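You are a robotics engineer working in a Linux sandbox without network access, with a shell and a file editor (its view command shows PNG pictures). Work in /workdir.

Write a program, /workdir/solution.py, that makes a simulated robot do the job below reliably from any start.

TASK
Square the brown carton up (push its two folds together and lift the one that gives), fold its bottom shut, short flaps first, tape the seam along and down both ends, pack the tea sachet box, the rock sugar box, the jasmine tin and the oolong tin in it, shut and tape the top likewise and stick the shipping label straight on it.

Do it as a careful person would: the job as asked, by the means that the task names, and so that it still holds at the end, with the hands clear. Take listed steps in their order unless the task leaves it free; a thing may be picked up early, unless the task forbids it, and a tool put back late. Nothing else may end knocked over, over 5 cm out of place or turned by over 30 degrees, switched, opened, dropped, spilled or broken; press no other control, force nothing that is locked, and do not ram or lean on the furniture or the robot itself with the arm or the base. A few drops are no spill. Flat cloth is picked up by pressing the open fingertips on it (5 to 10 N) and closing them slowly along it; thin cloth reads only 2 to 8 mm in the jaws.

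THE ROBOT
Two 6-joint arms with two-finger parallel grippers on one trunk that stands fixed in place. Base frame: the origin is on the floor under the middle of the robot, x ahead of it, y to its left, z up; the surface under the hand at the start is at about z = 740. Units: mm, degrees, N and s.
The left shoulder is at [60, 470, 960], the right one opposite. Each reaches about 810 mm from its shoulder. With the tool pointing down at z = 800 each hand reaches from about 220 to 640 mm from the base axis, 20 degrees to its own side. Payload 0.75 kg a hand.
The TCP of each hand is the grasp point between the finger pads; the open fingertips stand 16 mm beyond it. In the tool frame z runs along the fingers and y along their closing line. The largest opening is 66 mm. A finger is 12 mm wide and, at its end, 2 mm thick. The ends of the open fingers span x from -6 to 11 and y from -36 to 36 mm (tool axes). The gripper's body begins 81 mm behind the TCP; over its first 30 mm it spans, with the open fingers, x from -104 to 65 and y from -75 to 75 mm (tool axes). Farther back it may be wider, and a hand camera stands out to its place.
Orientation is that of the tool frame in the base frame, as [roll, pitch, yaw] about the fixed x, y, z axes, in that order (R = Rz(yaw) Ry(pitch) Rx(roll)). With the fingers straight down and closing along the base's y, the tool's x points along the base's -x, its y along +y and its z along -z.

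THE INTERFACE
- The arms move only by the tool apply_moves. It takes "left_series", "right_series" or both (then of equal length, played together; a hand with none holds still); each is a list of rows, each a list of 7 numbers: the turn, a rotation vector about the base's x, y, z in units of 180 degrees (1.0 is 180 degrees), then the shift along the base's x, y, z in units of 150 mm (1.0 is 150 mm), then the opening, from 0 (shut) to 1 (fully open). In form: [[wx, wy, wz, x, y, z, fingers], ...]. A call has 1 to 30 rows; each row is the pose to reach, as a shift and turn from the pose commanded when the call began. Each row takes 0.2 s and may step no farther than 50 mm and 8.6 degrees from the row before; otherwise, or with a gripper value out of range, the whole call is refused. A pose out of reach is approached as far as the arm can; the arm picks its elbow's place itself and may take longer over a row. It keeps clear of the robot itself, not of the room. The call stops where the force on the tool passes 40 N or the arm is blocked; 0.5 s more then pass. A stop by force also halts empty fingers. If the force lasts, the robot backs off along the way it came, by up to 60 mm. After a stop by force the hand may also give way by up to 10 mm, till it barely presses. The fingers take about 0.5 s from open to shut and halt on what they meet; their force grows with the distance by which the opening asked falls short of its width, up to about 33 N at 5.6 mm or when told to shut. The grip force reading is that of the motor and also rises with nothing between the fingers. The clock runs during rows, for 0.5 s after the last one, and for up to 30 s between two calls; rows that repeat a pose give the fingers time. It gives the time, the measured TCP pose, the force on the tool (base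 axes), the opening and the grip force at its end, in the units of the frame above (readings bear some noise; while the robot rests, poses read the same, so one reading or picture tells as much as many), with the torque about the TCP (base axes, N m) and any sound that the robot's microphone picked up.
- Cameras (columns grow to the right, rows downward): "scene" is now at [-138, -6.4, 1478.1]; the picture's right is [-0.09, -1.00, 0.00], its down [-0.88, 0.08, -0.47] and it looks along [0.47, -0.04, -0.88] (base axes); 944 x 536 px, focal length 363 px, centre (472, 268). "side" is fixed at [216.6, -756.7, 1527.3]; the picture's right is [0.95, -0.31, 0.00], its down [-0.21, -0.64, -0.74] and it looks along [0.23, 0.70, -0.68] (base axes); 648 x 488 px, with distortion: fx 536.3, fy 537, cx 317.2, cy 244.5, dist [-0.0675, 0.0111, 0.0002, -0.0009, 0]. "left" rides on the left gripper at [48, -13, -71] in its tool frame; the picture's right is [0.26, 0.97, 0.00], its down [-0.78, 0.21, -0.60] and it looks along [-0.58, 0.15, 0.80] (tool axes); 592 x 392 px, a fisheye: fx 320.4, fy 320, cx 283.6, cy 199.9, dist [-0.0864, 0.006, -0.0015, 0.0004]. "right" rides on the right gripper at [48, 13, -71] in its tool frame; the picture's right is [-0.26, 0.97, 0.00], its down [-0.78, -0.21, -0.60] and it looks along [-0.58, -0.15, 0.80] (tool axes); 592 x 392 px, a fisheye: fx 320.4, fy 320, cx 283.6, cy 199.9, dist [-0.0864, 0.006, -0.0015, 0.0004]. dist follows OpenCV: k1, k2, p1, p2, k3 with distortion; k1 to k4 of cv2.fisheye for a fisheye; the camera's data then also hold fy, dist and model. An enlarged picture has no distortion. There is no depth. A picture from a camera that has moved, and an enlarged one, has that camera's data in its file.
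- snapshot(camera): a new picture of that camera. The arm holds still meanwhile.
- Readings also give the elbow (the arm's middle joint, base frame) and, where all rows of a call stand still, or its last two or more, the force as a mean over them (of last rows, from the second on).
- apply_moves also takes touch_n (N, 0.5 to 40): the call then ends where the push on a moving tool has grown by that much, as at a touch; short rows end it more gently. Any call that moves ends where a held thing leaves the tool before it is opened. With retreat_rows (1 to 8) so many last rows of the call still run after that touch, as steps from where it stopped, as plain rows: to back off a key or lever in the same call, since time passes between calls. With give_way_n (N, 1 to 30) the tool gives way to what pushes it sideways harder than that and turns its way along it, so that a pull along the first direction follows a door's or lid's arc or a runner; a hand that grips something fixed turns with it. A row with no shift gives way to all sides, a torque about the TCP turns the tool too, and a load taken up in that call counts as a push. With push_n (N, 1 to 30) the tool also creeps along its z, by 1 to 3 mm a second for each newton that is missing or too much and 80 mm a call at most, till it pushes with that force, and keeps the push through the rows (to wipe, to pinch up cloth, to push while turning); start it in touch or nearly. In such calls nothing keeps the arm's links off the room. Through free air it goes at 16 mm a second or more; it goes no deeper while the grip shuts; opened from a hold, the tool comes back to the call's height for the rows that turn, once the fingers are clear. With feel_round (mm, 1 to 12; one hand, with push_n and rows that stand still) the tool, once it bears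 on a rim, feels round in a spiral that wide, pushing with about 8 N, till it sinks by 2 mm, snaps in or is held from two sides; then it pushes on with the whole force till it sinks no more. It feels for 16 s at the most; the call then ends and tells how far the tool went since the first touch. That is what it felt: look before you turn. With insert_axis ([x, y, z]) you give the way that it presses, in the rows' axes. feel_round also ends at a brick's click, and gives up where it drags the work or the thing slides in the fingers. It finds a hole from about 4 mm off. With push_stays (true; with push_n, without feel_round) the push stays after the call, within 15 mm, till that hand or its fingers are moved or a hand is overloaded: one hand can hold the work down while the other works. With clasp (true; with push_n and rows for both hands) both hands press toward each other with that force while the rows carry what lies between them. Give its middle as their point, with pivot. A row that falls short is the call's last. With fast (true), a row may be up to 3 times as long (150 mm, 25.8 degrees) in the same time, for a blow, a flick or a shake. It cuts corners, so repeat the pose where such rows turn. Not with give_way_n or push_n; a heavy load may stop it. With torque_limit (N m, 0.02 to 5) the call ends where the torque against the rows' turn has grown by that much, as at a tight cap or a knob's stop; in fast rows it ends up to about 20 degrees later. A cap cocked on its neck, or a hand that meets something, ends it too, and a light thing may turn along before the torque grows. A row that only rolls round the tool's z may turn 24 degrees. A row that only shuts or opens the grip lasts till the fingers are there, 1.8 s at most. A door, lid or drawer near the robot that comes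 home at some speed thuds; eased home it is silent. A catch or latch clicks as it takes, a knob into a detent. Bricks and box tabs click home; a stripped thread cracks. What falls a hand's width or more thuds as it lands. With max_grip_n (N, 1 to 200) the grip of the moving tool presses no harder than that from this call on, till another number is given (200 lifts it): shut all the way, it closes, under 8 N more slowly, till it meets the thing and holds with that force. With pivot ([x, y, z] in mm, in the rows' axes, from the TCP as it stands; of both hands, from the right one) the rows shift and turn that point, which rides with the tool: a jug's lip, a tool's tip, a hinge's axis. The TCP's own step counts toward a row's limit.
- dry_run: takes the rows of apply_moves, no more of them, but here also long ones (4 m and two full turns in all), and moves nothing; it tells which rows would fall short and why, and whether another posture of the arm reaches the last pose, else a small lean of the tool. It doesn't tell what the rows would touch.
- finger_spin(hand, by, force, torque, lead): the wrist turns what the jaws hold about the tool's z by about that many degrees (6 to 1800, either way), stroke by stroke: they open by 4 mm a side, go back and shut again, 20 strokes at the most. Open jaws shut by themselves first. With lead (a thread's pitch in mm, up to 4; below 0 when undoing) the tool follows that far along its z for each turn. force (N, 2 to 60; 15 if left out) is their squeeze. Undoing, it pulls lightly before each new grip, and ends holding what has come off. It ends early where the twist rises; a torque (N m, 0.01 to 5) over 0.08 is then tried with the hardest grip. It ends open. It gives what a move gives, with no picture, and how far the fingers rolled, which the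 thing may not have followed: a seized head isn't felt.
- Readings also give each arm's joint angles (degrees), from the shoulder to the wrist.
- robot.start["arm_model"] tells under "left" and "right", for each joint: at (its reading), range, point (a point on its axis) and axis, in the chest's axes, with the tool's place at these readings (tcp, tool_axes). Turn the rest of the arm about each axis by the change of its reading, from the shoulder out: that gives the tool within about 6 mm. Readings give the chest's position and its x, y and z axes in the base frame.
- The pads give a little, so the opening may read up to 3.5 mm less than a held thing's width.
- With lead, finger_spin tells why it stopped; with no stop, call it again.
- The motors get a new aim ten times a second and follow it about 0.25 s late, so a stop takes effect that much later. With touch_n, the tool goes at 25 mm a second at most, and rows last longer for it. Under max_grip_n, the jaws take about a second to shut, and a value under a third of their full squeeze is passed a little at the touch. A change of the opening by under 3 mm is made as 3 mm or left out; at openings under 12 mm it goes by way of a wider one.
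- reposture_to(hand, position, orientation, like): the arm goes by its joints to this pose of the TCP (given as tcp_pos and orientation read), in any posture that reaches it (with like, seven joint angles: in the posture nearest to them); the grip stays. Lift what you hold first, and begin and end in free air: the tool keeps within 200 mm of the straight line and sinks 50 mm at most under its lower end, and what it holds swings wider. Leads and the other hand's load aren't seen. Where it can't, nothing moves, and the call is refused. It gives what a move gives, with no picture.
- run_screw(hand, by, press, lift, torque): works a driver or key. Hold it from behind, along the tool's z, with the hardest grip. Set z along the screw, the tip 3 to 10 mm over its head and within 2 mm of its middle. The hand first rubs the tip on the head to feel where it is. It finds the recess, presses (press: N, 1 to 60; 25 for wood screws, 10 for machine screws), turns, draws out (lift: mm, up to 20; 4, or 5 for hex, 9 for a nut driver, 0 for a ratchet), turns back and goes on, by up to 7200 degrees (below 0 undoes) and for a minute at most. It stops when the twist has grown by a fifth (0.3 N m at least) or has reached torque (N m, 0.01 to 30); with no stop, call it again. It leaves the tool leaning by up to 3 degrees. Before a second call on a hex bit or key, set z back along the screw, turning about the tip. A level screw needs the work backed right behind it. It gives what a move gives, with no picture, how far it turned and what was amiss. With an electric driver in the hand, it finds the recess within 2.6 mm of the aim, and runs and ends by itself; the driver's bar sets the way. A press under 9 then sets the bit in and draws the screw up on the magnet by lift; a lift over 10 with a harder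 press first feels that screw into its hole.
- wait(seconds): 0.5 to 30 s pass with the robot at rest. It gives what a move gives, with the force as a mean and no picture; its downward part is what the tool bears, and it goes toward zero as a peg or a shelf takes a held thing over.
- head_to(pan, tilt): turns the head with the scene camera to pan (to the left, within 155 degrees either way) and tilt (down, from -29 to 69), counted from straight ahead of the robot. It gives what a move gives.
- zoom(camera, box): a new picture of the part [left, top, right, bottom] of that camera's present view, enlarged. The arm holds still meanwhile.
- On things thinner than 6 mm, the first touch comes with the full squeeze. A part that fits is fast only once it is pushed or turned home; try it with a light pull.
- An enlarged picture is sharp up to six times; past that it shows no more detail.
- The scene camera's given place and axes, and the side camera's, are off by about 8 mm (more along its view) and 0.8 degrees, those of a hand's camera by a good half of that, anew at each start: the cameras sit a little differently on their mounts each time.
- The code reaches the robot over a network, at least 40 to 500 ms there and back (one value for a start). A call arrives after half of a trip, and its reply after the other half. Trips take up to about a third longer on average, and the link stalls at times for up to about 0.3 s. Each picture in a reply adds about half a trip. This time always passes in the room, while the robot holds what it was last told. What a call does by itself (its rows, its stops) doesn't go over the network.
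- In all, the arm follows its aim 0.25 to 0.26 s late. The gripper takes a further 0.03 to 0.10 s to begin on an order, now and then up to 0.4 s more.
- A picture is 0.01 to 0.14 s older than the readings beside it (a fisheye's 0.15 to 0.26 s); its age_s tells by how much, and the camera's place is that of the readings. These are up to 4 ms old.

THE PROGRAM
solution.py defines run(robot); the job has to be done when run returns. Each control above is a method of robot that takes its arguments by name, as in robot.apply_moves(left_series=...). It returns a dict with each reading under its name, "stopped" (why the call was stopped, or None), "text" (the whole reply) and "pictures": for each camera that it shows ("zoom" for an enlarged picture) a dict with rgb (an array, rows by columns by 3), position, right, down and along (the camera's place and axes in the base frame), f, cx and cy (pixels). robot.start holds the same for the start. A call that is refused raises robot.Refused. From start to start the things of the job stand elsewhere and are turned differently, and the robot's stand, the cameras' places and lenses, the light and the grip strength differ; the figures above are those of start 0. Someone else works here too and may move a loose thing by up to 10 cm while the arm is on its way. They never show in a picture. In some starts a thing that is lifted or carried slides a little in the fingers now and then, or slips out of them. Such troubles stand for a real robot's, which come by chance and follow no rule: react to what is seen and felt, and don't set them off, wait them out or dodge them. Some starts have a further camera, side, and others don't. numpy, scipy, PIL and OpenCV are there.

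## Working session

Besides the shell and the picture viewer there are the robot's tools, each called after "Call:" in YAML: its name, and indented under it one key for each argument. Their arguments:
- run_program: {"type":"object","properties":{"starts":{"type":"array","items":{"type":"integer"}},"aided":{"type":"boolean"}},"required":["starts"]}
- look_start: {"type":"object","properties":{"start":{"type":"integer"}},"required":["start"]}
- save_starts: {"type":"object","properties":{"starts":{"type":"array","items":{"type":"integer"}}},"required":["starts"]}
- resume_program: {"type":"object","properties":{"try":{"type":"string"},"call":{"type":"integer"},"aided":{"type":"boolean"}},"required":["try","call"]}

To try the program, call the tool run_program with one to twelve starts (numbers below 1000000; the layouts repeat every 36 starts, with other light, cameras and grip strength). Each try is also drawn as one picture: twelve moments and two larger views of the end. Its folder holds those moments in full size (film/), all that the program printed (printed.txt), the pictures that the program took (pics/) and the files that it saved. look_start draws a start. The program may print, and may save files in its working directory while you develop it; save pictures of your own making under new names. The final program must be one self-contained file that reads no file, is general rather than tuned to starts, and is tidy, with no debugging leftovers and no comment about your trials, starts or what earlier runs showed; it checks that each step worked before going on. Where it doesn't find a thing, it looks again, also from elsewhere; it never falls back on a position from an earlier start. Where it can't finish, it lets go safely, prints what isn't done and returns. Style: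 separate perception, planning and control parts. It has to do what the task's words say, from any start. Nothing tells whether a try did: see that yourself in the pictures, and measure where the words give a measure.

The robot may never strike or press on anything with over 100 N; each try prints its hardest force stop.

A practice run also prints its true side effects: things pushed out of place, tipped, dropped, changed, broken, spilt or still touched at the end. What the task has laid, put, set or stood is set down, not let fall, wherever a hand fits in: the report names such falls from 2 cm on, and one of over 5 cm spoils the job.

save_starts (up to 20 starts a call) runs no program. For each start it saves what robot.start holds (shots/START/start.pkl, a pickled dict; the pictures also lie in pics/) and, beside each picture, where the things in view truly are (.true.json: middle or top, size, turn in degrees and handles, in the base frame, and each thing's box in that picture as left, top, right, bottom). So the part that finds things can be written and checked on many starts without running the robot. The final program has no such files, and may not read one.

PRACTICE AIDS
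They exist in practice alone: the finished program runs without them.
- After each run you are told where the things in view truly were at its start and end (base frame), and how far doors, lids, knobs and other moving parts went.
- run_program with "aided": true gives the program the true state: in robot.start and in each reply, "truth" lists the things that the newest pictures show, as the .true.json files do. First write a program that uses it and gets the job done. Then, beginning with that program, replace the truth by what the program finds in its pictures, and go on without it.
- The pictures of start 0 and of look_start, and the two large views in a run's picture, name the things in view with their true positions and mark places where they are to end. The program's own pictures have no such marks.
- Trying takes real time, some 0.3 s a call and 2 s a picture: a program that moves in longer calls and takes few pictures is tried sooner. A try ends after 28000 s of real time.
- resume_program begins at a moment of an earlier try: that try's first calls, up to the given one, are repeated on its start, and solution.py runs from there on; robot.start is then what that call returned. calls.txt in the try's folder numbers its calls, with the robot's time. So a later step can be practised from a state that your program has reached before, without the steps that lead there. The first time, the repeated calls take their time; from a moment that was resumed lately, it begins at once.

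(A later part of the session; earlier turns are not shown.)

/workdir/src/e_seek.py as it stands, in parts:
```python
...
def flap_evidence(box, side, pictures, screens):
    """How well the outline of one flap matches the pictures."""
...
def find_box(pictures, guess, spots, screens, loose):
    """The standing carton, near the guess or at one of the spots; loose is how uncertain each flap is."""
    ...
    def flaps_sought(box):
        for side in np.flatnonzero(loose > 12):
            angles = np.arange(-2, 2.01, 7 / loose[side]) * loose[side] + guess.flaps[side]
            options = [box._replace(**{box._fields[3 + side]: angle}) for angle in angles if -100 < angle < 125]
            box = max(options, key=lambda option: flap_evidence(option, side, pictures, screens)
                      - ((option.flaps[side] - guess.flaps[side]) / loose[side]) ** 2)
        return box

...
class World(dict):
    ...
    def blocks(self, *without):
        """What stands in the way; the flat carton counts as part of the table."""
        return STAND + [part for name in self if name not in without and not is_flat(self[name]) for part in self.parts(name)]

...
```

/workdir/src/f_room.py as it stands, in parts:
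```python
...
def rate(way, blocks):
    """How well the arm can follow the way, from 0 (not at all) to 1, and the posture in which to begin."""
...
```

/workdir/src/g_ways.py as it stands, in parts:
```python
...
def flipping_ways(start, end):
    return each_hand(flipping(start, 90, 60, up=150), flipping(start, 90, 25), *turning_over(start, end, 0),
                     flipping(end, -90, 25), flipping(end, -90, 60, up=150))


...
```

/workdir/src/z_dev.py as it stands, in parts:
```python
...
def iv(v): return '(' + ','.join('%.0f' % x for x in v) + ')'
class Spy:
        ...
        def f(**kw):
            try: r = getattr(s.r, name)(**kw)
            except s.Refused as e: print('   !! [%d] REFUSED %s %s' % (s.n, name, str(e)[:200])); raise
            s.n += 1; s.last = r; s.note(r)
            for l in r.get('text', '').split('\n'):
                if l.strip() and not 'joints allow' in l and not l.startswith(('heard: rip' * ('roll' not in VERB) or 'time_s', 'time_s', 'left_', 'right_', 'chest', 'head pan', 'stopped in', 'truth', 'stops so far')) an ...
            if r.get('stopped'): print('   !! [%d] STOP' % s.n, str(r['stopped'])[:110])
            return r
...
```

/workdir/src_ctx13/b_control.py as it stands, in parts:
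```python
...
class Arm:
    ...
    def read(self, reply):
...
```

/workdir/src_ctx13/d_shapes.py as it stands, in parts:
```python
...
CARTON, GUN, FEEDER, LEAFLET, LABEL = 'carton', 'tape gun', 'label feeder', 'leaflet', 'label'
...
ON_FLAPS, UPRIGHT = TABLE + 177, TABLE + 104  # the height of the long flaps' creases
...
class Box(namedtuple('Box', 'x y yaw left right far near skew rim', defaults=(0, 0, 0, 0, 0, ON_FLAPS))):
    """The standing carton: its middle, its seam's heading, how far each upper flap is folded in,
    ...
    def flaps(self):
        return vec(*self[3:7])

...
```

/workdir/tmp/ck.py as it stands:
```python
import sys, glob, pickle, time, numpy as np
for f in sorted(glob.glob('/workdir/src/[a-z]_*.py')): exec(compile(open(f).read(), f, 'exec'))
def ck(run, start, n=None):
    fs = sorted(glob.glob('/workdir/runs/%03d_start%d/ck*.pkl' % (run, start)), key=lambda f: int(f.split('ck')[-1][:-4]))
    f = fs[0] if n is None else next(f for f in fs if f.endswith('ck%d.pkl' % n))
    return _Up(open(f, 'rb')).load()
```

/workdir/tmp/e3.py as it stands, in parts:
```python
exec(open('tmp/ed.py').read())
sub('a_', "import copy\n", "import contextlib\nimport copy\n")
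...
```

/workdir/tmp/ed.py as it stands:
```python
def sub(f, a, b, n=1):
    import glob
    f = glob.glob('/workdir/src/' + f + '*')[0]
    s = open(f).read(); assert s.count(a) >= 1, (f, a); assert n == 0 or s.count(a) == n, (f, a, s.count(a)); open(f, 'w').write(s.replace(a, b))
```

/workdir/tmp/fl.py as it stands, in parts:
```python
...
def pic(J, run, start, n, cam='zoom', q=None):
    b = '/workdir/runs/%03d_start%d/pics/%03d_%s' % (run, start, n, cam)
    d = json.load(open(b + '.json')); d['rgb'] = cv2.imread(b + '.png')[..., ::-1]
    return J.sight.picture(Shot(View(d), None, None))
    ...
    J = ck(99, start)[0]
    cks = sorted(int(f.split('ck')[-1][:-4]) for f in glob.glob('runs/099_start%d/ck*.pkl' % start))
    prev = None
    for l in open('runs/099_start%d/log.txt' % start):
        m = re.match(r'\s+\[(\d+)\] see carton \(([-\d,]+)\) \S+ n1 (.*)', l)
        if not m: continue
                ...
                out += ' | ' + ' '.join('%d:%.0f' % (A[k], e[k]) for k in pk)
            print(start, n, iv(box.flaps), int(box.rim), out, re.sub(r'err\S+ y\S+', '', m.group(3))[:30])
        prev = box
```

```bash
cd /workdir && python3 - <<'E'
s=open('tmp/fl.py').read()
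s=s.replace("    b = '/workdir/runs/%03d_start%d/pics/%03d_%s' % (run, start, n, cam)\n", """    D = '/workdir/runs/%03d_start%d/' % (run, start)
    calls = [int(l.split()[0]) for l in open(D + 'calls.txt') if l.split()[3:4] == ['zoom']]
    b = sorted(glob.glob(D + 'pics/*_zoom.png'), key=lambda f: int(f.split('/')[-1].split('_')[0]))[calls.index(n)][:-4]
""")
open('tmp/fl.py','w').write(s)
E
OMP_NUM_THREADS=1 python3 tmp/fl.py
```

```text
0 379 (92,93,5,42) 917  | 7:34 91:7 28:1 | 42:28 -14:13 91:11  FBF:43 RBF:95 RW:88
0 409 (88,88,91,40) 917  | 7:34 91:7 42:2 | 42:29 84:12 -28:-2  BBF:7 BW:90 FBF:41 FTF:5 RBF:
0 540 (90,90,95,53) 917  | 7:24 84:8 35:-1 | 49:29 84:14 -14:-4  FBF:54
0 644 (90,90,94,53) 917  | 7:26 91:7 28:1 | 49:29 84:14 -14:4  BBF:4 FBF:54
4 327 (88,88,50,50) 917  | 49:27 77:6 119:0 | 49:28 -21:5 -56:-10  FBF:51
4 507 (2,2,4,-3) 844  | -98:22 7:20 84:14 | 14:19 91:17 -70:15  LTF:2 RTF:1 RW:89
4 561 (-2,1,-5,-46) 844  | -7:19 -91:11 77:6 | -42:25 84:10 35:6  FTF:-8 LTF:0 LW:89
4 608 (-3,2,-91,-45) 844  | -7:20 -91:9 77:4 | -42:25 84:9 35:8  FTF:-7 LTF:0 LW:89
2 471 (88,88,50,48) 917  | 49:26 77:4 119:0 | 49:25 -21:3 -56:-12  FBF:51
2 664 (2,3,4,-2) 844  | 7:21 -98:20 84:7 | 21:16 91:16 -70:14  LTF:1 RTF:1 RW:88
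2 719 (-1,2,-54,-43) 844  | -56:31 35:6 63:2 | -42:29 7:-9 98:-14  FTF:-42 LTF:-0
2 928 (88,88,53,43) 844  | 56:27 112:0 -14:-32 | 42:26 91:13 -35:-2  
21 365 (88,88,50,49) 917  | 49:24 77:8 98:2 | 42:28 -21:-7 -63:-10  FBF:51
21 570 (2,3,3,-2) 844  | -91:23 7:22 42:8 | 14:18 91:16 -70:14  LTF:1 RTF:1 RW:90
21 627 (-2,2,-57,-43) 844  | -56:32 77:8 42:-6 | -42:28 77:9 35:7  FTF:-42 LTF:-1 LW:90
21 839 (88,88,53,44) 844  | 56:28 28:11 91:3 | 42:27 84:14 -35:-4  
31 311 (88,88,50,50) 917  | 49:27 77:7 119:0 | 49:29 -21:16 -56:-10  FBF:51
31 485 (2,2,4,-3) 844  | -98:22 7:22 42:8 | 14:18 91:16 -70:14  LTF:1 RTF:1
31 539 (-3,2,-55,-42) 844  | -56:32 35:10 70:7 | -42:30 7:-6 35:-13  FTF:-43 LTF:0
31 774 (88,88,53,45) 844  | 56:27 91:4 119:0 | 42:30 84:14 -35:-3  
13 409 (88,88,50,50) 917  | 49:29 77:7 119:0 | 49:26 -21:-3 -56:-9  FBF:51
13 736 (1,2,3,-3) 844  | -98:21 7:20 42:8 | 91:16 21:15 -70:14  LTF:2 RTF:-0 RW:89
13 789 (-2,0,-54,-44) 844  | -56:31 35:7 70:7 | -42:27 7:-9 77:-15  FTF:-43 LTF:-0
13 1000 (88,88,53,44) 844  | 56:29 28:12 91:5 | 42:27 84:14 -35:-2  
26 290 (88,88,51,51) 917  | 49:30 77:8 119:0 | 42:27 -21:-4 -63:-6  FBF:52 RBF:91
26 409 (90,90,53,53) 917  | 56:27 77:9 119:0 | 42:28 -21:-3 -63:-6  FBF:53 RBF:91 RW:87
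26 585 (-0,3,1,-2) 844  | 0:24 -91:17 84:10 | 21:22 91:17 -70:14  LTF:0 RTF:2 RW:87
26 640 (-4,2,-46,-45) 844  | -56:28 35:7 63:-0 | -42:28 7:-6 91:-14  FTF:-44 LTF:-0
26 855 (88,88,53,45) 844  | 56:29 91:4 119:0 | 42:28 91:10 -35:-2  
30 426 (88,88,50,56) 917  | 49:24 77:10 119:0 | 49:19 -21:4 -56:-6  FBF:52 RBF:91
18 343 (88,88,50,51) 917  | 49:29 77:6 119:0 | 49:30 -21:3 -56:-7  FBF:52 RBF:90
18 553 (1,3,3,-2) 844  | 0:21 -98:20 77:7 | 84:17 28:15 -63:13  LTF:2 RTF:2 RW:88
18 608 (-2,1,-54,-48) 844  | -56:32 35:6 70:4 | -42:28 7:-8 35:-14  FTF:-45 LTF:-0
```

```bash
cd /workdir && cp -r src src_ctx14 && python3 - <<'E'
exec(open('tmp/ed.py').read())
sub('e_seek', """            angles = np.arange(-2, 2.01, 7 / loose[side]) * loose[side] + guess.flaps[side]
            options = [box._replace(**{box._fields[3 + side]: angle}) for angle in angles if -100 < angle < 125]
            box = max(options, key=lambda option: flap_evidence(option, side, pictures, screens)
                      - ((option.flaps[side] - guess.flaps[side]) / loose[side]) ** 2)""",
"""            options = [box._replace(**{box._fields[3 + side]: angle}) for angle in range(-77, 120, 7)]
            box = max(options, key=lambda option: flap_evidence(option, side, pictures, screens)
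                      - min(((option.flaps[side] - guess.flaps[side]) / loose[side]) ** 2, 7))""")
E
cat > tmp/fl2.py <<'E'
__name__ = 'x'
exec(open('tmp/fl.py').read())
import sys
for start in map(int, sys.argv[1].split(',')):
    J = ck(99, start)[0]
    cks = sorted(int(f.split('ck')[-1][:-4]) for f in glob.glob('runs/099_start%d/ck*.pkl' % start))
    for l in open('runs/099_start%d/log.txt' % start):
        m = re.match(r'\s+\[(\d+)\] see carton \(([-\d,]+)\) \S+ n1 (.*)', l)
        if not m: continue
        v = [float(x) for x in m.group(2).split(',')]
        if len(v) < 9 or 'BBF' in l and 'BTF' in l: continue
        n = int(m.group(1)); box = Box(*v)
        W = ck(99, start, min([c for c in cks if c >= n] or [cks[-1]]))[0].world
        p = [pic(J, 99, start, n)]
        for loose in ((1, 1, 20, 20),) if min(box.flaps[2:]) > 30 else (15,):
            r = find_box(p, box, [], W.blocks(CARTON), loose)
            if r is None or np.abs(r.flaps - box.flaps).max() > 12: print(start, n, iv(box[2:]), '->', r and iv(r.flaps), re.sub(r'err\S+ y\S+', '', m.group(3))[:40])
E
(OMP_NUM_THREADS=1 python3 tmp/fl2.py 2,21,31,0 > tmp/o1 2>&1 & OMP_NUM_THREADS=1 python3 tmp/fl2.py 13,26,18,30 > tmp/o2 2>&1; wait); cat tmp/o1 tmp/o2
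```

```text
2 637 (91,82,92,94,88,-4,917) -> (82,92,86,63)  LW:88 RBF:91 RW:88
2 664 (92,2,3,4,-2,0,844) -> (1,3,3,19)  LTF:1 RTF:1 RW:88
2 695 (134,-1,3,3,19,-1,844) -> (-1,2,3,-1)  LTF:-0
21 543 (89,83,88,90,90,-2,917) -> (83,88,80,69)  LW:90 RBF:91 RW:90
21 570 (91,2,3,3,-2,-0,844) -> (1,3,3,13)  LTF:1 RTF:1 RW:90
31 435 (140,87,91,91,91,-4,917) -> (87,91,91,-23)  
31 458 (90,84,91,92,92,-3,917) -> (84,91,80,68)  LBF:92 LW:89 RBF:91 RW:89
31 485 (93,2,2,4,-3,-0,844) -> (1,3,4,16)  LTF:1 RTF:1
0 409 (110,88,88,91,40,-1,917) -> (88,88,7,40)  BBF:7 BW:90 FBF:41 FTF:5 RBF:94 RTF:1 R
0 411 (110,88,88,89,40,-1,917) -> (88,88,7,40)  BBF:7 BW:90 FBF:41 FTF:5 RBF:94 RTF:1 R
0 436 (143,91,88,93,40,-3,917) -> (91,88,7,40)  FBF:41 RBF:94
0 540 (146,90,90,95,53,-4,917) -> (90,90,4,53)  FBF:54
0 644 (149,90,90,94,53,-4,917) -> (90,90,4,53)  BBF:4 FBF:54
13 529 (140,90,90,97,90,-4,917) -> (90,90,100,-23)  
13 546 (140,90,90,97,90,-4,917) -> (90,90,97,-23)  
13 710 (91,82,88,93,91,-3,917) -> (82,88,92,60)  LW:89 RBF:92 RW:89
13 736 (92,1,2,3,-3,0,844) -> (1,2,3,19)  LTF:2 RTF:-0 RW:89
26 558 (91,81,87,88,95,-3,917) -> (81,87,90,-37)  LW:87 RBF:91 RTF:0 RW:87
26 585 (88,-0,3,1,-2,1,844) -> (0,2,1,18)  LTF:0 RTF:2 RW:87
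18 525 (91,85,89,90,92,-4,917) -> (85,89,91,-37)  LBF:93 LW:87 RBF:90 RTF:0 RW:87
18 553 (91,1,3,3,-2,1,844) -> (1,3,2,29)  LTF:2 RTF:2 RW:88
18 557 (90,1,3,3,-1,2,844) -> (1,3,2,29)  LTF:2 RTF:2 RW:88
30 727 (93,86,92,93,85,-5,917) -> (86,92,44,98)  LW:88 RBF:91 RTF:0 RW:88
30 748 (95,85,92,94,86,-4,917) -> (85,92,47,69)  LW:88 RBF:91 RW:88
30 769 (92,87,92,94,85,-5,917) -> (87,92,44,98)  LW:88 RBF:91 RW:88
30 790 (93,85,92,93,87,-4,917) -> (85,92,45,68)  LW:88 RBF:91 RW:88
30 811 (92,86,92,93,85,-5,917) -> (86,92,45,98)  LW:88 RBF:91 RW:88
30 832 (93,87,92,94,86,-4,917) -> (87,92,51,70)  LW:88 RBF:91 RW:88
30 853 (93,88,92,94,86,-4,917) -> (88,92,51,71)  LW:88 RBF:91 RW:88
30 865 (93,87,92,94,86,-4,917) -> (87,92,51,70)  LW:88 RBF:91 RW:88
30 886 (93,84,92,94,86,-5,917) -> (84,92,45,96)  LW:88 RBF:91 RW:88
30 907 (94,86,92,94,86,-4,917) -> (86,92,51,72)  LW:88 RBF:91 RW:88
30 928 (93,84,92,94,86,-5,917) -> (84,92,44,97)  LW:88 RBF:91 RW:88
30 949 (93,85,92,94,85,-5,917) -> (85,92,51,70)  LW:88 RBF:91 RW:88
30 970 (94,86,92,94,86,-5,917) -> (86,92,51,70)  LW:88 RBF:91 RW:88
30 991 (93,85,92,94,86,-4,917) -> (85,92,51,70)  LW:88 RBF:91 RW:88
30 1012 (93,85,92,94,86,-5,917) -> (85,92,52,70)  LW:88 RBF:91 RW:88
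30 1024 (94,85,92,94,86,-5,917) -> (85,92,51,71)  LW:88 RBF:91 RTF:0 RW:88
30 1045 (93,84,92,94,86,-5,917) -> (84,92,44,97)  LW:88 RBF:91 RW:88
30 1066 (94,85,92,95,85,-5,917) -> (85,92,51,69)  LW:88 RBF:91 RW:88
30 1087 (94,84,92,95,86,-5,917) -> (84,92,52,69)  LW:88 RBF:91 RW:88
30 1108 (94,85,92,95,85,-5,917) -> (85,92,44,97)  LW:88 RBF:91 RW:88
30 1150 (93,85,92,94,86,-5,917) -> (85,92,45,94)  LW:88 RBF:91 RW:88
30 1171 (92,80,92,95,88,-4,917) -> (80,92,45,92)  LW:88 RBF:91 RW:88
```

```bash
cd /workdir && sed -n '/== 4/,$p' runs/099_start30/log.txt | cut -c1-200 | head -60; sed -n '/== 4/,/== 5/p' runs/099_start13/log.txt | cut -c1-200
```

```text
== 4 fold its bottom shut done, ck 426, t 0 cpu 10
  [428] see carton (303,-22,135,88,88,50,53,-5,917) 0.87/2575 n1 err(-2,-3) y-0.5 FBF:52 RBF:91
  [450] gauge p(9,0,5) turn(2,0,1) 0.67/745 true roller err(-7,4,0) turn(-1,-2,-2)
  [464] see carton (304,-21,135,88,88,50,53,-5,917) 0.76/3490 n3 err(-3,-4) y0.0 BBF:51 BW:92 FBF:52 LBF:92 LTF:0 LW:88 RBF:91 RW:88
  [468] see carton (304,-23,136,90,90,90,90,-5,917) 0.88/2010 n1 err(0,-4) y-1.0 BBF:90 BW:92 FBF:90 FTF:2 LBF:92 LTF:0 LW:88 RBF:91
  [468] slant 150
  [472] gauge p(11,-0,8) turn(0,-2,1) 0.71/840 true roller err(2,8,-4) turn(-1,-1,-1)
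  [486] gauge p(14,0,8) turn(0,0,1) 0.63/615 true roller err(-4,2,-2) turn(1,-2,-2)
   !! [487] heard: snap, rip
   !! [510] heard: snap
  [524] gauge p(4,1,-17) turn(1,24,1) 0.71/550 true roller err(-4,6,-13) turn(-6,-1,1)
  [547] see carton (304,-21,136,90,90,100,88,-5,917) 0.78/2245 n1 err(0,-4) y-0.3 RBF:92 RW:88
  [548] tape end 0: True length 222, across (-0,-1,1)
  [548] tape end 1: True length 68, across (30,1,1,1)
  [554] tape end -1: False length 52, across (-4,-2,-2,3)
  [554] TROUBLE the tape does not run along the seam and down both ends @ persist:2126 tape:2623
  [554]  | l p(296,471,1061) miss(3,-1,-3) r1 F(1,0,0) w6.8 | r p(434,-145,995) miss(0,1,2) r1 F(-6,-3,-1) w65.6
  [564] see carton (304,-21,136,90,90,103,87,-5,917) 0.78/2225 n1 err(0,-4) y-0.4 FBF:90 RBF:92 RW:88
  [565] tape end 0: True length 222, across (-0,-1,0)
  [565] tape end 1: True length 66, across (30,2,1)
  [571] tape end -1: False length 52, across (-4,-2,-2,3)
  [591] gauge p(9,-0,4) turn(2,-0,0) 0.65/685 true roller err(-8,5,-6) turn(-3,-1,-1)
  [604] see carton (304,-21,136,90,90,103,87,-4,917) 0.67/2885 n3 err(0,-4) y-0.2 BBF:90 BW:92 FBF:90 LBF:92 LTF:0 LW:88 RBF:92 RW:88
  [609] see carton (304,-25,137,90,90,90,90,-4,917) 0.67/1565 n1 err(4,-3) y-1.5 BBF:90 BW:92 FBF:90 FTF:3 LBF:92 LTF:0 LW:88 RBF:92
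  [609] slant 150
  [613] gauge p(11,-0,7) turn(1,-1,1) 0.69/825 true roller err(2,6,-7) turn(-2,0,-2)
  [626] gauge p(12,0,7) turn(1,-1,1) 0.65/640 true roller err(-4,4,-5) turn(-2,-2,-2)
   !! [652] heard: snap
  [666] gauge p(7,-0,-18) turn(1,24,-0) 0.68/540 true roller err(-7,10,-6) turn(1,-1,-1)
  [690] see carton (306,-21,137,90,90,93,88,-5,917) 0.76/2180 n1 err(1,-3) y-0.6 FBF:90 RBF:91 RW:88
  [691] tape end 0: True length 222, across (-1,-1,1)
  [691] tape end 1: True length 64, across (37,3,2,1)
  [697] tape end -1: True length 70, across (-3,-2,-2,1)
== 5 tape the bottom done, ck 697, t 0 cpu 44
  [704] see carton (306,-21,137,90,92,93,86,-5,917) 0.73/2135 n1 err(1,-3) y-0.6 RBF:91 RW:88
  [704] place (350,0,90) wish 0/1 rate 1.00 footing 70 cpu 0
  [704] place (350,-20,90) wish 0/1 rate 1.00 footing 50 cpu 0
  [717] see carton (303,-21,137,90,92,93,86,-4,917) 0.59/2965 n3 err(0,-1) y-1.2 BBF:90 BW:92 FBF:90 LBF:92 LTF:0 LW:88 RBF:91 RTF:0 RW:88
  [727] see carton (361,-24,93,86,92,93,85,-5,917) 0.58/1530 n1 err(2,-12) y-3.7 LW:88 RBF:91 RTF:0 RW:88
  [738] see carton (353,-22,88,86,92,93,85,-2,917) 0.50/3300 n3 err(-3,-3) y1.2 BBF:90 BW:92 FBF:90 LBF:92 LTF:0 LW:88 RBF:91 RTF:0 RW:88
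  [748] see carton (358,-20,95,85,92,94,86,-4,917) 0.59/1600 n1 err(1,-7) y-3.0 LW:88 RBF:91 RW:88
  [759] see carton (353,-19,94,85,92,94,86,-4,917) 0.50/3325 n3 err(-1,-3) y-2.3 BBF:90 BW:92 FBF:90 LBF:92 LTF:0 LW:88 RBF:91 RTF:0 RW:88
  [769] see carton (362,-24,92,87,92,94,85,-5,917) 0.56/1485 n1 err(2,-11) y-3.3 LW:88 RBF:91 RW:88
  [780] see carton (352,-22,89,87,92,94,85,-3,917) 0.51/3355 n3 err(-3,-1) y0.3 BBF:90 BW:92 FBF:90 LBF:92 LTF:0 LW:88 RBF:91 RTF:0 RW:88
  [790] see carton (360,-21,93,85,92,93,87,-4,917) 0.60/1620 n1 err(1,-7) y-2.3 LW:88 RBF:91 RW:88
  [801] see carton (355,-20,93,85,92,93,87,-4,917) 0.48/3145 n3 err(-1,-2) y-1.8 BBF:90 BW:92 FBF:90 LBF:92 LTF:0 LW:88 RBF:91 RTF:0 RW:88
  [811] see carton (362,-24,92,86,92,93,85,-5,917) 0.56/1480 n1 err(2,-12) y-3.4 LW:88 RBF:91 RW:88
  [822] see carton (352,-22,89,86,92,93,85,-3,917) 0.50/3290 n3 err(-3,-1) y0.1 BBF:90 BW:92 FBF:90 LBF:92 LTF:0 LW:88 RBF:91 RTF:0 RW:88
  [832] see carton (362,-21,93,87,92,94,86,-4,917) 0.55/1490 n1 err(2,-10) y-3.4 LW:88 RBF:91 RW:88
  [843] see carton (353,-19,91,87,92,94,86,-4,917) 0.51/3345 n3 err(-2,-1) y-0.8 BBF:90 BW:92 FBF:90 LBF:92 LTF:0 LW:88 RBF:91 RTF:0 RW:88
  [853] see carton (362,-23,93,88,92,94,86,-4,917) 0.55/1490 n1 err(2,-11) y-3.3 LW:88 RBF:91 RW:88
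  [853] TROUBLE the carton does not come along @ persist:2126 turn_over:2413 bring_carton:2366
  [853]  | l p(297,469,1058) miss(1,1,-0) r0 F(2,-1,0) w51.6 | r p(300,-470,1058) miss(-1,-0,-1) r0 F(0,1,-2) w51.6
  [865] see carton (362,-23,93,87,92,94,86,-4,917) 0.56/1485 n1 err(2,-11) y-3.3 LW:88 RBF:91 RW:88
  [865] place (350,0,90) wish 0/1 rate 1.00 footing 70 cpu 0
  [865] place (350,-20,90) wish 0/1 rate 1.00 footing 50 cpu 0
  [876] see carton (352,-21,90,87,92,94,86,-3,917) 0.52/3410 n3 err(-2,-1) y-0.1 BBF:90 BW:92 FBF:90 LBF:92 LTF:0 LW:88 RBF:91 RTF:0 RW:88
  [886] see carton (359,-22,93,84,92,94,86,-5,917) 0.59/1600 n1 err(-0,-6) y-2.0 LW:88 RBF:91 RW:88
  [897] see carton (354,-21,90,84,92,94,86,-3,917) 0.51/3395 n3 err(-3,-1) y0.5 BBF:90 BW:92 FBF:90 LBF:92 LTF:0 LW:88 RBF:91 RTF:0 RW:88
  [907] see carton (362,-23,94,86,92,94,86,-4,917) 0.55/1475 n1 err(2,-11) y-3.6 LW:88 RBF:91 RW:88
== 4 fold its bottom shut done, ck 409, t 0 cpu 10
  [410] see carton (345,-15,139,88,88,50,49,-4,917) 0.91/2765 n1 err(-3,1) y-0.3 FBF:51
  [428] gauge p(4,0,-2) turn(-3,-1,0) 0.69/730 true roller err(-1,1,1) turn(-4,-1,0)
  [442] see carton (346,-16,139,88,88,50,49,-5,917) 0.87/4220 n3 err(-3,0) y-0.2 BBF:51 BW:91 FBF:51 LBF:92 LTF:0 LW:89 RBF:90 RW:89
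  [446] see carton (345,-17,140,90,90,90,90,-4,917) 0.81/2075 n1 err(-1,1) y-1.1 BBF:90 BW:91 FBF:90 FTF:3 LBF:92 LTF:0 LW:89 RBF:91
  [446] slant 150
  [450] gauge p(3,-0,0) turn(-4,-3,0) 0.76/900 true roller err(0,2,-2) turn(-1,-0,0)
  [462] gauge p(7,1,7) turn(-1,-12,1) 0.63/550 true roller err(-0,-4,5) turn(2,-1,-1)
   !! [465] heard: snap, rip
   !! [489] heard: snap
  [505] gauge p(4,1,-16) turn(-1,11,1) 0.72/700 true roller err(-1,-2,-4) turn(-4,0,0)
  [529] see carton (345,-13,140,90,90,97,90,-4,917) 0.88/2595 n1 err(-2,0) y-1.1 
  [530] tape end 0: True length 204, across (-1,-1,0)
  [530] tape end 1: True length 62, across (9,2,2,6)
  [536] tape end -1: False length 44, across (1,1,1,-28)
  [536] TROUBLE the tape does not run along the seam and down both ends @ persist:2126 tape:2623
  [536]  | l p(296,470,1059) miss(2,-0,-2) r1 F(1,-1,0) w5.3 | r p(461,-146,996) miss(-1,1,1) r0 F(-4,-2,-1) w65.8
  [546] see carton (345,-13,140,90,90,97,90,-4,917) 0.88/2590 n1 err(-2,0) y-1.1 
  [547] tape end 0: True length 204, across (-1,-1,0)
  [547] tape end 1: True length 62, across (10,3,1,12)
  [553] tape end -1: False length 44, across (-8,0,0,-28)
  [571] gauge p(1,-0,-2) turn(-0,0,-0) 0.62/670 true roller err(1,2,3) turn(-1,-1,0)
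  [585] see carton (346,-13,140,90,90,97,90,-4,917) 0.82/3810 n3 err(-2,0) y-1.2 BBF:90 BW:91 FBF:90 LBF:92 LTF:0 LW:89 RBF:94 RW:89
  [590] see carton (345,-17,140,90,90,90,90,-4,917) 0.70/1760 n1 err(-2,0) y-1.1 BBF:90 BW:91 FBF:90 FTF:4 LBF:92 LTF:0 LW:89 RBF:93
  [590] slant 150
  [594] gauge p(0,1,-0) turn(-1,-2,0) 0.76/905 true roller err(2,-1,-1) turn(-0,-0,-0)
  [606] gauge p(5,1,-1) turn(1,-4,1) 0.70/660 true roller err(-0,-4,4) turn(-1,-1,-1)
   !! [633] heard: snap
  [648] gauge p(-4,1,-22) turn(1,21,0) 0.77/665 true roller err(-0,-1,1) turn(0,-0,-0)
  [671] see carton (346,-13,140,90,90,91,93,-4,917) 0.81/2365 n1 err(-2,-0) y-1.3 
  [672] tape end 0: True length 222, across (-2,-1,0)
  [672] tape end 1: True length 64, across (12,3,3,13)
  [678] tape end -1: True length 62, across (-8,0,-1,-8)
== 5 tape the bottom done, ck 678, t 0 cpu 34
```

```bash
cd /workdir && for s in 13 30; do echo start $s; head -16 runs/099_start$s/roll.txt | cut -c1-150; done; echo GOOD; for s in 21 31; do echo start $s; head -13 runs/099_start$s/roll.txt | cut -c1-150; done; grep -h "heard: snap" runs/099_start*/log.txt | sort | uniq -c | sort -rn | head -0; grep -c "snap, rip" runs/099_start*/log.txt
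```

```text
start 13
 0  [452] roll at(-124,-0,-56) miss(-2,0,4) ff6 F(-10,4,-6) w21.9 TRUE (-125,-1,-60) g148 ax -1,0
 0  [453] roll at(-121,-1,-50) miss(-4,1,7) ff6 F(-8,3,-7) w22.3 TRUE (-126,-1,-61) g145 ax -1,-0
 0  [454] roll at(-119,-1,-46) miss(-2,1,3) ff6 F(-8,2,-8) w22.3 TRUE (-125,-1,-60) g144 ax -0,-0
 0  [455] roll at(-116,-2,-35) miss(-4,2,4) ff6 F(-6,2,-8) w23.0 TRUE (-124,-1,-55) g143 ax -1,-1
rip 1  [456] roll at(-113,-1,-23) miss(-4,1,4) ff6 F(-6,0,-7) w23.5 TRUE (-125,-1,-49) g141 ax -0,-1
rip rip 2  [457] roll at(-111,-1,-2) miss(-3,1,1) ff6 F(-6,0,-9) w23.7 TRUE (-126,0,-34) g139 ax -1,-1
rip rip 2  [459] swin at(-94,3,17) miss(-1,-3,5) ff0 F(0,1,-7) w21.6 TRUE (-100,43,15) g89 ax -10,9
rip rip 2  [463] roll at(-87,4,11) miss(-8,-3,1) ff7 F(-1,1,5) w21.6 TRUE (-88,13,11) g93 ax -1,2
rip rip 2  [464] roll at(-90,2,11) miss(-5,-2,1) ff7 F(0,4,6) w21.9 TRUE (-85,18,12) g95 ax -4,3
snap rip 4  [465] roll at(-85,-4,11) miss(2,4,0) ff7 F(-1,5,7) w21.9 TRUE (-81,12,11) g94 ax -1,3
rip rip 5  [466] roll at(-69,-1,11) miss(7,0,-0) ff7 F(-1,1,4) w21.6 TRUE (-65,9,11) g92 ax -0,2
rip rip 6  [467] roll at(-43,-0,11) miss(3,-0,-0) ff7 F(-2,-0,7) w21.6 TRUE (-42,7,11) g91 ax -2,1
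rip rip 7  [471] roll at(-23,2,9) miss(8,-2,2) ff7 F(-3,-2,6) w21.6 TRUE (-29,3,11) g68 ax -2,0
rip rip 7  [472] roll at(-18,2,9) miss(3,-2,1) ff7 F(-1,-0,8) w21.6 TRUE (-23,2,11) g68 ax -2,0
rip rip 8  [473] roll at(13,-1,9) miss(2,1,1) ff7 F(-3,-2,6) w21.6 TRUE (7,-1,11) g67 ax -3,-0
rip rip 9  [474] roll at(49,1,8) miss(1,-1,0) ff7 F(-3,-3,8) w21.6 TRUE (42,-1,11) g67 ax -3,0
start 30
rip 1  [476] roll at(-124,0,-55) miss(-1,-0,3) ff6 F(-9,4,-6) w22.0 TRUE (-125,0,-56) g146 ax -2,1
rip 1  [477] roll at(-120,-3,-47) miss(-5,4,4) ff6 F(-8,3,-7) w22.4 TRUE (-125,-3,-59) g143 ax -1,1
rip 1  [478] roll at(-115,-3,-36) miss(-6,3,5) ff6 F(-6,2,-8) w23.2 TRUE (-125,-3,-56) g140 ax -0,1
rip 1  [479] roll at(-112,0,-31) miss(-5,0,-0) ff6 F(-7,2,-8) w23.6 TRUE (-125,-3,-56) g139 ax 1,1
rip 1  [480] roll at(-109,2,-21) miss(-5,-1,2) ff6 F(-7,3,-7) w24.0 TRUE (-126,-3,-54) g136 ax 1,1
rip rip 2  [481] roll at(-106,-1,0) miss(-4,1,2) ff6 F(-7,2,-6) w24.8 TRUE (-125,-3,-37) g134 ax -0,1
rip rip 2  [483] swin at(-92,3,20) miss(-3,-3,2) ff0 F(-0,-1,-6) w21.6 TRUE (-91,1,21) g89 ax -1,-1
snap rip 4  [487] roll at(-90,-1,7) miss(-5,1,5) ff7 F(-0,-0,4) w21.6 TRUE (-88,1,12) g89 ax -1,0
snap rip 4  [488] roll at(-91,-0,7) miss(-4,1,2) ff7 F(-0,2,8) w21.6 TRUE (-89,0,12) g90 ax -1,0
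rip rip 5  [489] roll at(-89,0,7) miss(6,-1,0) ff7 F(-3,-0,8) w21.6 TRUE (-86,4,11) g89 ax -2,1
rip rip 6  [490] roll at(-65,-1,7) miss(3,1,0) ff7 F(-2,-2,7) w21.6 TRUE (-60,-2,11) g90 ax 1,0
rip rip 7  [491] roll at(-40,2,7) miss(0,-2,-0) ff7 F(-3,-2,6) w21.6 TRUE (-38,3,11) g89 ax -1,1
rip rip 8  [495] roll at(-21,-0,6) miss(6,-0,1) ff7 F(-3,-2,4) w21.6 TRUE (-20,-3,11) g67 ax 0,-1
rip rip 9  [496] roll at(14,1,6) miss(1,-1,0) ff7 F(-3,-3,6) w21.6 TRUE (13,-1,11) g67 ax -1,-0
rip rip 10  [497] roll at(49,1,6) miss(1,-1,0) ff7 F(-4,-1,5) w21.6 TRUE (47,-2,11) g67 ax -1,-0
rip rip 11  [498] roll at(79,-0,6) miss(1,0,-0) ff7 F(-4,-3,5) w21.6 TRUE (78,-3,11) g67 ax -1,-0
GOOD
start 21
rip 1  [436] roll at(-126,2,-51) miss(0,-2,-1) ff6 F(-10,5,-5) w21.8 TRUE (-124,6,-52) g148 ax -2,1
rip 1  [437] roll at(-125,0,-49) miss(-1,-0,6) ff6 F(-9,4,-8) w21.8 TRUE (-125,6,-53) g146 ax -2,1
rip 1  [438] roll at(-124,1,-34) miss(-1,-0,3) ff6 F(-9,4,-7) w21.8 TRUE (-125,5,-40) g146 ax -2,1
rip rip 2  [439] roll at(-123,-0,-21) miss(-1,0,2) ff6 F(-9,3,-8) w21.8 TRUE (-125,2,-28) g145 ax -1,1
rip rip 2  [440] roll at(-123,-0,-12) miss(-1,0,2) ff6 F(-8,2,-8) w21.8 TRUE (-125,2,-19) g145 ax -1,1
rip rip 2  [442] swin at(-95,-1,23) miss(0,1,-1) ff0 F(-1,5,-6) w21.8 TRUE (-97,10,21) g89 ax -5,1
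rip rip 3  [446] roll at(-97,-4,11) miss(2,4,1) ff7 F(-0,1,5) w21.8 TRUE (-95,-1,12) g90 ax -1,0
rip rip 4  [447] roll at(-85,-3,11) miss(2,2,0) ff7 F(-2,2,5) w21.8 TRUE (-83,1,12) g90 ax -1,-0
rip rip 5  [448] roll at(-63,1,11) miss(1,-1,0) ff7 F(-1,2,4) w21.8 TRUE (-60,6,11) g90 ax -3,-0
rip rip 6  [449] roll at(-41,0,11) miss(1,-0,-0) ff7 F(-2,4,5) w21.8 TRUE (-39,3,11) g90 ax -1,-0
rip rip 8  [453] roll at(-17,-0,11) miss(2,0,-0) ff7 F(-2,-4,5) w21.8 TRUE (-14,-1,11) g69 ax 0,-1
rip rip 9  [454] roll at(14,0,11) miss(1,-0,-0) ff7 F(-2,-4,4) w21.8 TRUE (17,2,11) g69 ax -1,-0
rip rip 10  [455] roll at(50,2,11) miss(0,-2,-0) ff7 F(-3,-4,3) w21.8 TRUE (52,2,11) g69 ax -1,0
start 31
rip 1  [355] roll at(-125,0,-51) miss(-0,-0,-1) ff6 F(-11,3,-6) w21.8 TRUE (-125,2,-53) g149 ax -2,2
rip 1  [356] roll at(-125,-1,-49) miss(-1,1,6) ff6 F(-9,4,-8) w21.8 TRUE (-125,1,-52) g148 ax -1,1
rip 1  [357] roll at(-124,-1,-36) miss(-1,1,5) ff6 F(-8,2,-9) w22.0 TRUE (-126,-0,-43) g146 ax -1,1
rip rip 2  [358] roll at(-123,-1,-22) miss(-1,1,3) ff6 F(-8,3,-7) w22.0 TRUE (-125,-4,-28) g146 ax -0,1
rip rip 2  [359] roll at(-123,-2,-13) miss(-1,2,3) ff6 F(-6,0,-8) w22.0 TRUE (-125,-3,-21) g146 ax -1,-0
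rip rip 2  [361] swin at(-92,1,20) miss(-3,-1,2) ff0 F(-1,3,-5) w21.8 TRUE (-95,5,20) g90 ax 2,-0
rip rip 3  [365] roll at(-94,1,13) miss(-1,-1,-1) ff7 F(-1,2,9) w21.8 TRUE (-94,2,11) g91 ax 0,0
rip rip 4  [366] roll at(-84,-1,13) miss(1,1,-0) ff7 F(-3,2,7) w21.8 TRUE (-81,1,12) g92 ax 0,-0
rip rip 5  [367] roll at(-61,0,13) miss(-1,-0,0) ff7 F(-2,3,5) w21.8 TRUE (-59,1,12) g91 ax 2,0
rip rip 6  [368] roll at(-40,-1,13) miss(0,0,-0) ff7 F(-1,2,6) w21.8 TRUE (-39,1,12) g91 ax 1,0
rip rip 7  [372] roll at(-21,2,12) miss(6,-2,0) ff7 F(-3,-4,4) w21.8 TRUE (-18,2,11) g70 ax 1,-1
rip rip 8  [373] roll at(13,0,12) miss(2,-0,0) ff7 F(-2,-3,4) w21.8 TRUE (14,1,11) g70 ax 1,-1
rip rip 9  [374] roll at(48,1,12) miss(2,-1,0) ff7 F(-3,-2,4) w21.8 TRUE (51,1,11) g70 ax 1,-1
runs/099_start0/log.txt:0
runs/099_start1/log.txt:0
runs/099_start13/log.txt:3
runs/099_start18/log.txt:2
runs/099_start2/log.txt:1
runs/099_start21/log.txt:2
runs/099_start26/log.txt:4
runs/099_start3/log.txt:0
runs/099_start30/log.txt:1
runs/099_start31/log.txt:2
runs/099_start34/log.txt:0
runs/099_start4/log.txt:0
```

```bash
cd /workdir && cat > tmp/t30.py <<'E'
exec(open('tmp/ck.py').read())
J = ck(99, 30, 697)[0]; W = J.world; b = W[CARTON]; blocks = W.blocks(CARTON)
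end = b._replace(x=350, y=0, yaw=90, rim=UPRIGHT)
for x, y, yaw in ((350,-20,90),(362,-24,93),(358,-20,95),(353,-22,88),(353,-19,94),(362,-20,90),(370,-20,90),(350,-20,95),(350,0,95),(350,0,85),(340,-10,90)):
    print(x, y, yaw, [round(rate(w, blocks)[0], 2) for w in flipping_ways(b._replace(x=x, y=y, yaw=yaw), end)])
print({k: iv(v.p) for k, v in W.items() if k != CARTON})
E
OMP_NUM_THREADS=1 python3 tmp/t30.py; cat src/f_room.py | sed -n 1,100p
```

```text
350 -20 90 [1, 1]
362 -24 93 [1, 0]
358 -20 95 [1, 0]
353 -22 88 [1, 1]
353 -19 94 [1, 0]
362 -20 90 [1, np.float64(0.6)]
370 -20 90 [1, np.float64(0.16)]
350 -20 95 [1, 0]
350 0 95 [np.float64(0.78), 0]
350 0 85 [1, 1]
340 -10 90 [1, 1]
{'leaflet': '(660,-50,842)', 'tape gun': '(442,-538,769)', 'label feeder': '(469,-381,740)', 'tea sachet box': '(524,399,761)', 'rock sugar box': '(422,401,758)', 'jasmine tin': '(315,387,761)', 'oolong tin': '(460,293,761)'}


# ======================================================================================
# Planning: free ways through the room
# ======================================================================================

# Balls (x, y, z, radius) that cover a finger, reckoned from its pad, and the rest of the left hand.
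FINGER_BALLS = vec((0, 2, 11, 6), (0, 4, 1, 8), (-1, 6, -12, 11), (-2, 10, -30, 16), (-3, 15, -54, 21))
HAND_BALLS = vec(*[(-5, y, -91, 25) for y in (-58, -29, 0, 29, 58)], (-90, 0, -117, 34), (-50, 0, -115, 26),
                 (49, -13, -80, 20), (32, 0, -110, 20), (-6, 0, -135, 36), (-3, 0, -168, 36))
NO_BALLS = np.zeros((0, 4))
JOINT_LEVERS = np.radians([500, 550, 450, 150, 220, 130])
PARKED = vec(0, -25, 112, 0, 90, 0)
MARGIN = 25


def arm_balls(hand, q, opening, load=NO_BALLS):
    """Balls that cover the forearm, the hand and what it holds."""
    points, _, p, R = arm_chain(hand, q)
    finger = FINGER_BALLS + vec(0, opening / 2, 0, 0)
    own = np.vstack([finger, finger * vec(1, -1, 1, 1), HAND_BALLS * vec(1, OUTWARD[hand], 1, 1), load])
    own[:, :3] = p + own[:, :3] @ R.T
    return np.vstack([own, np.column_stack([np.linspace(points[2], points[3], 7), np.full(7, 40)])])


def cover(blocks):
    """Balls that cover these blocks."""
    balls = []
    for part in blocks:
        cell = np.clip(part.half.min(), 14, 24)
        counts = np.ceil(part.half / cell).astype(int)
        radius = 0.8 * np.linalg.norm(part.half / counts)
        balls += [(*(part.p + part.R @ (((2 * vec(*index) + 1) / counts - 1) * part.half)), radius)
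                  for index in np.ndindex(*counts)]
    return vec(*balls)


class Space:
    """Where one arm can be: clear of these blocks and of the other arm's balls."""

    def __init__(self, hand, blocks, other=NO_BALLS, load=NO_BALLS):
        self.hand, self.blocks, self.other, self.load = hand, stacked(blocks), other, load

    def clearance(self, q, opening):
        balls = arm_balls(self.hand, q, opening, self.load)
        apart = np.linalg.norm(balls[:, None, :3] - self.other[:, :3], axis=2) - balls[:, 3:] - self.other[:, 3]
        return min((self.blocks.distance(balls[:, :3]) - balls[:, 3]).min(), apart.min(initial=np.inf))

    def route(self, start, end, opening):
        """Postures that lead from start to end; near these two, the way may be as narrow as it is there."""
        ends = [(q, self.clearance(q, opening) - 2) for q in (start, end)]

        def free(q):
            needed = min(MARGIN, *[gap + 0.1 * np.abs(q - at) @ JOINT_LEVERS for at, gap in ends])
            return self.clearance(q, opening) >= needed

        def advance(a, b):
            """How far the straight way from a to b is free."""
            for q in np.linspace(a, b, int(np.abs(b - a) @ JOINT_LEVERS / 22) + 2)[1:]:
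                if not free(q):
                    break
                a = q
            return a

        def joined(a, b):
            return np.allclose(advance(a, b), b)

        chance = np.random.default_rng(0)
        trees, aim = ([[start]], [[end]]), start
        for turn in range(400):
            reached = []
            for tree in trees:
                branch = min(tree, key=lambda path: np.abs(path[-1] - aim) @ JOINT_LEVERS)
                tip = advance(branch[-1], aim)
                reached.append(branch + [tip])
                if abs(tip[4]) > STRAIGHT_WRIST:
                    tree.append(reached[-1])
            if all(np.allclose(path[-1], aim) for path in reached):
                return shortened(reached[0][:-1] + reached[1][::-1], joined)
            aim = chance.dirichlet((1, 1, 0.6)) @ vec(start, end, PARKED)
            aim = np.clip(aim + chance.normal(size=6) * vec(8, 10, 10, 14, 14, 20) * (1 + turn / 60),
                          JOINT_LOW + 8, np.minimum(JOINT_HIGH - 8, vec(180, 180, 145, 180, 180, 180)))
            aim[4] = np.copysign(max(abs(aim[4]), STRAIGHT_WRIST + 4), start[4] if start[4] * end[4] > 0 else aim[4])
        raise Unreachable(f'no free way for the {self.hand} arm')


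def shortened(path, joined):
    short, index = [path[0]], 0
    while index < len(path) - 1:
        index = next(k for k in range(len(path) - 1, index, -1) if k == index + 1 or joined(path[index], path[k]))
        short.append(path[index])
    return short


def tracks(hand, goals):
    """The runs of postures in which the arm can follow these goals, each with the room that its joints keep."""
    first = goals[0]._replace(opening=goals[0].opening or 0)
    fine = [first] + cut({hand: first}, {hand: goals[1:]}, 20, 5)[hand]
    for q in postures(hand, first.p, first.R):
        run = []
```

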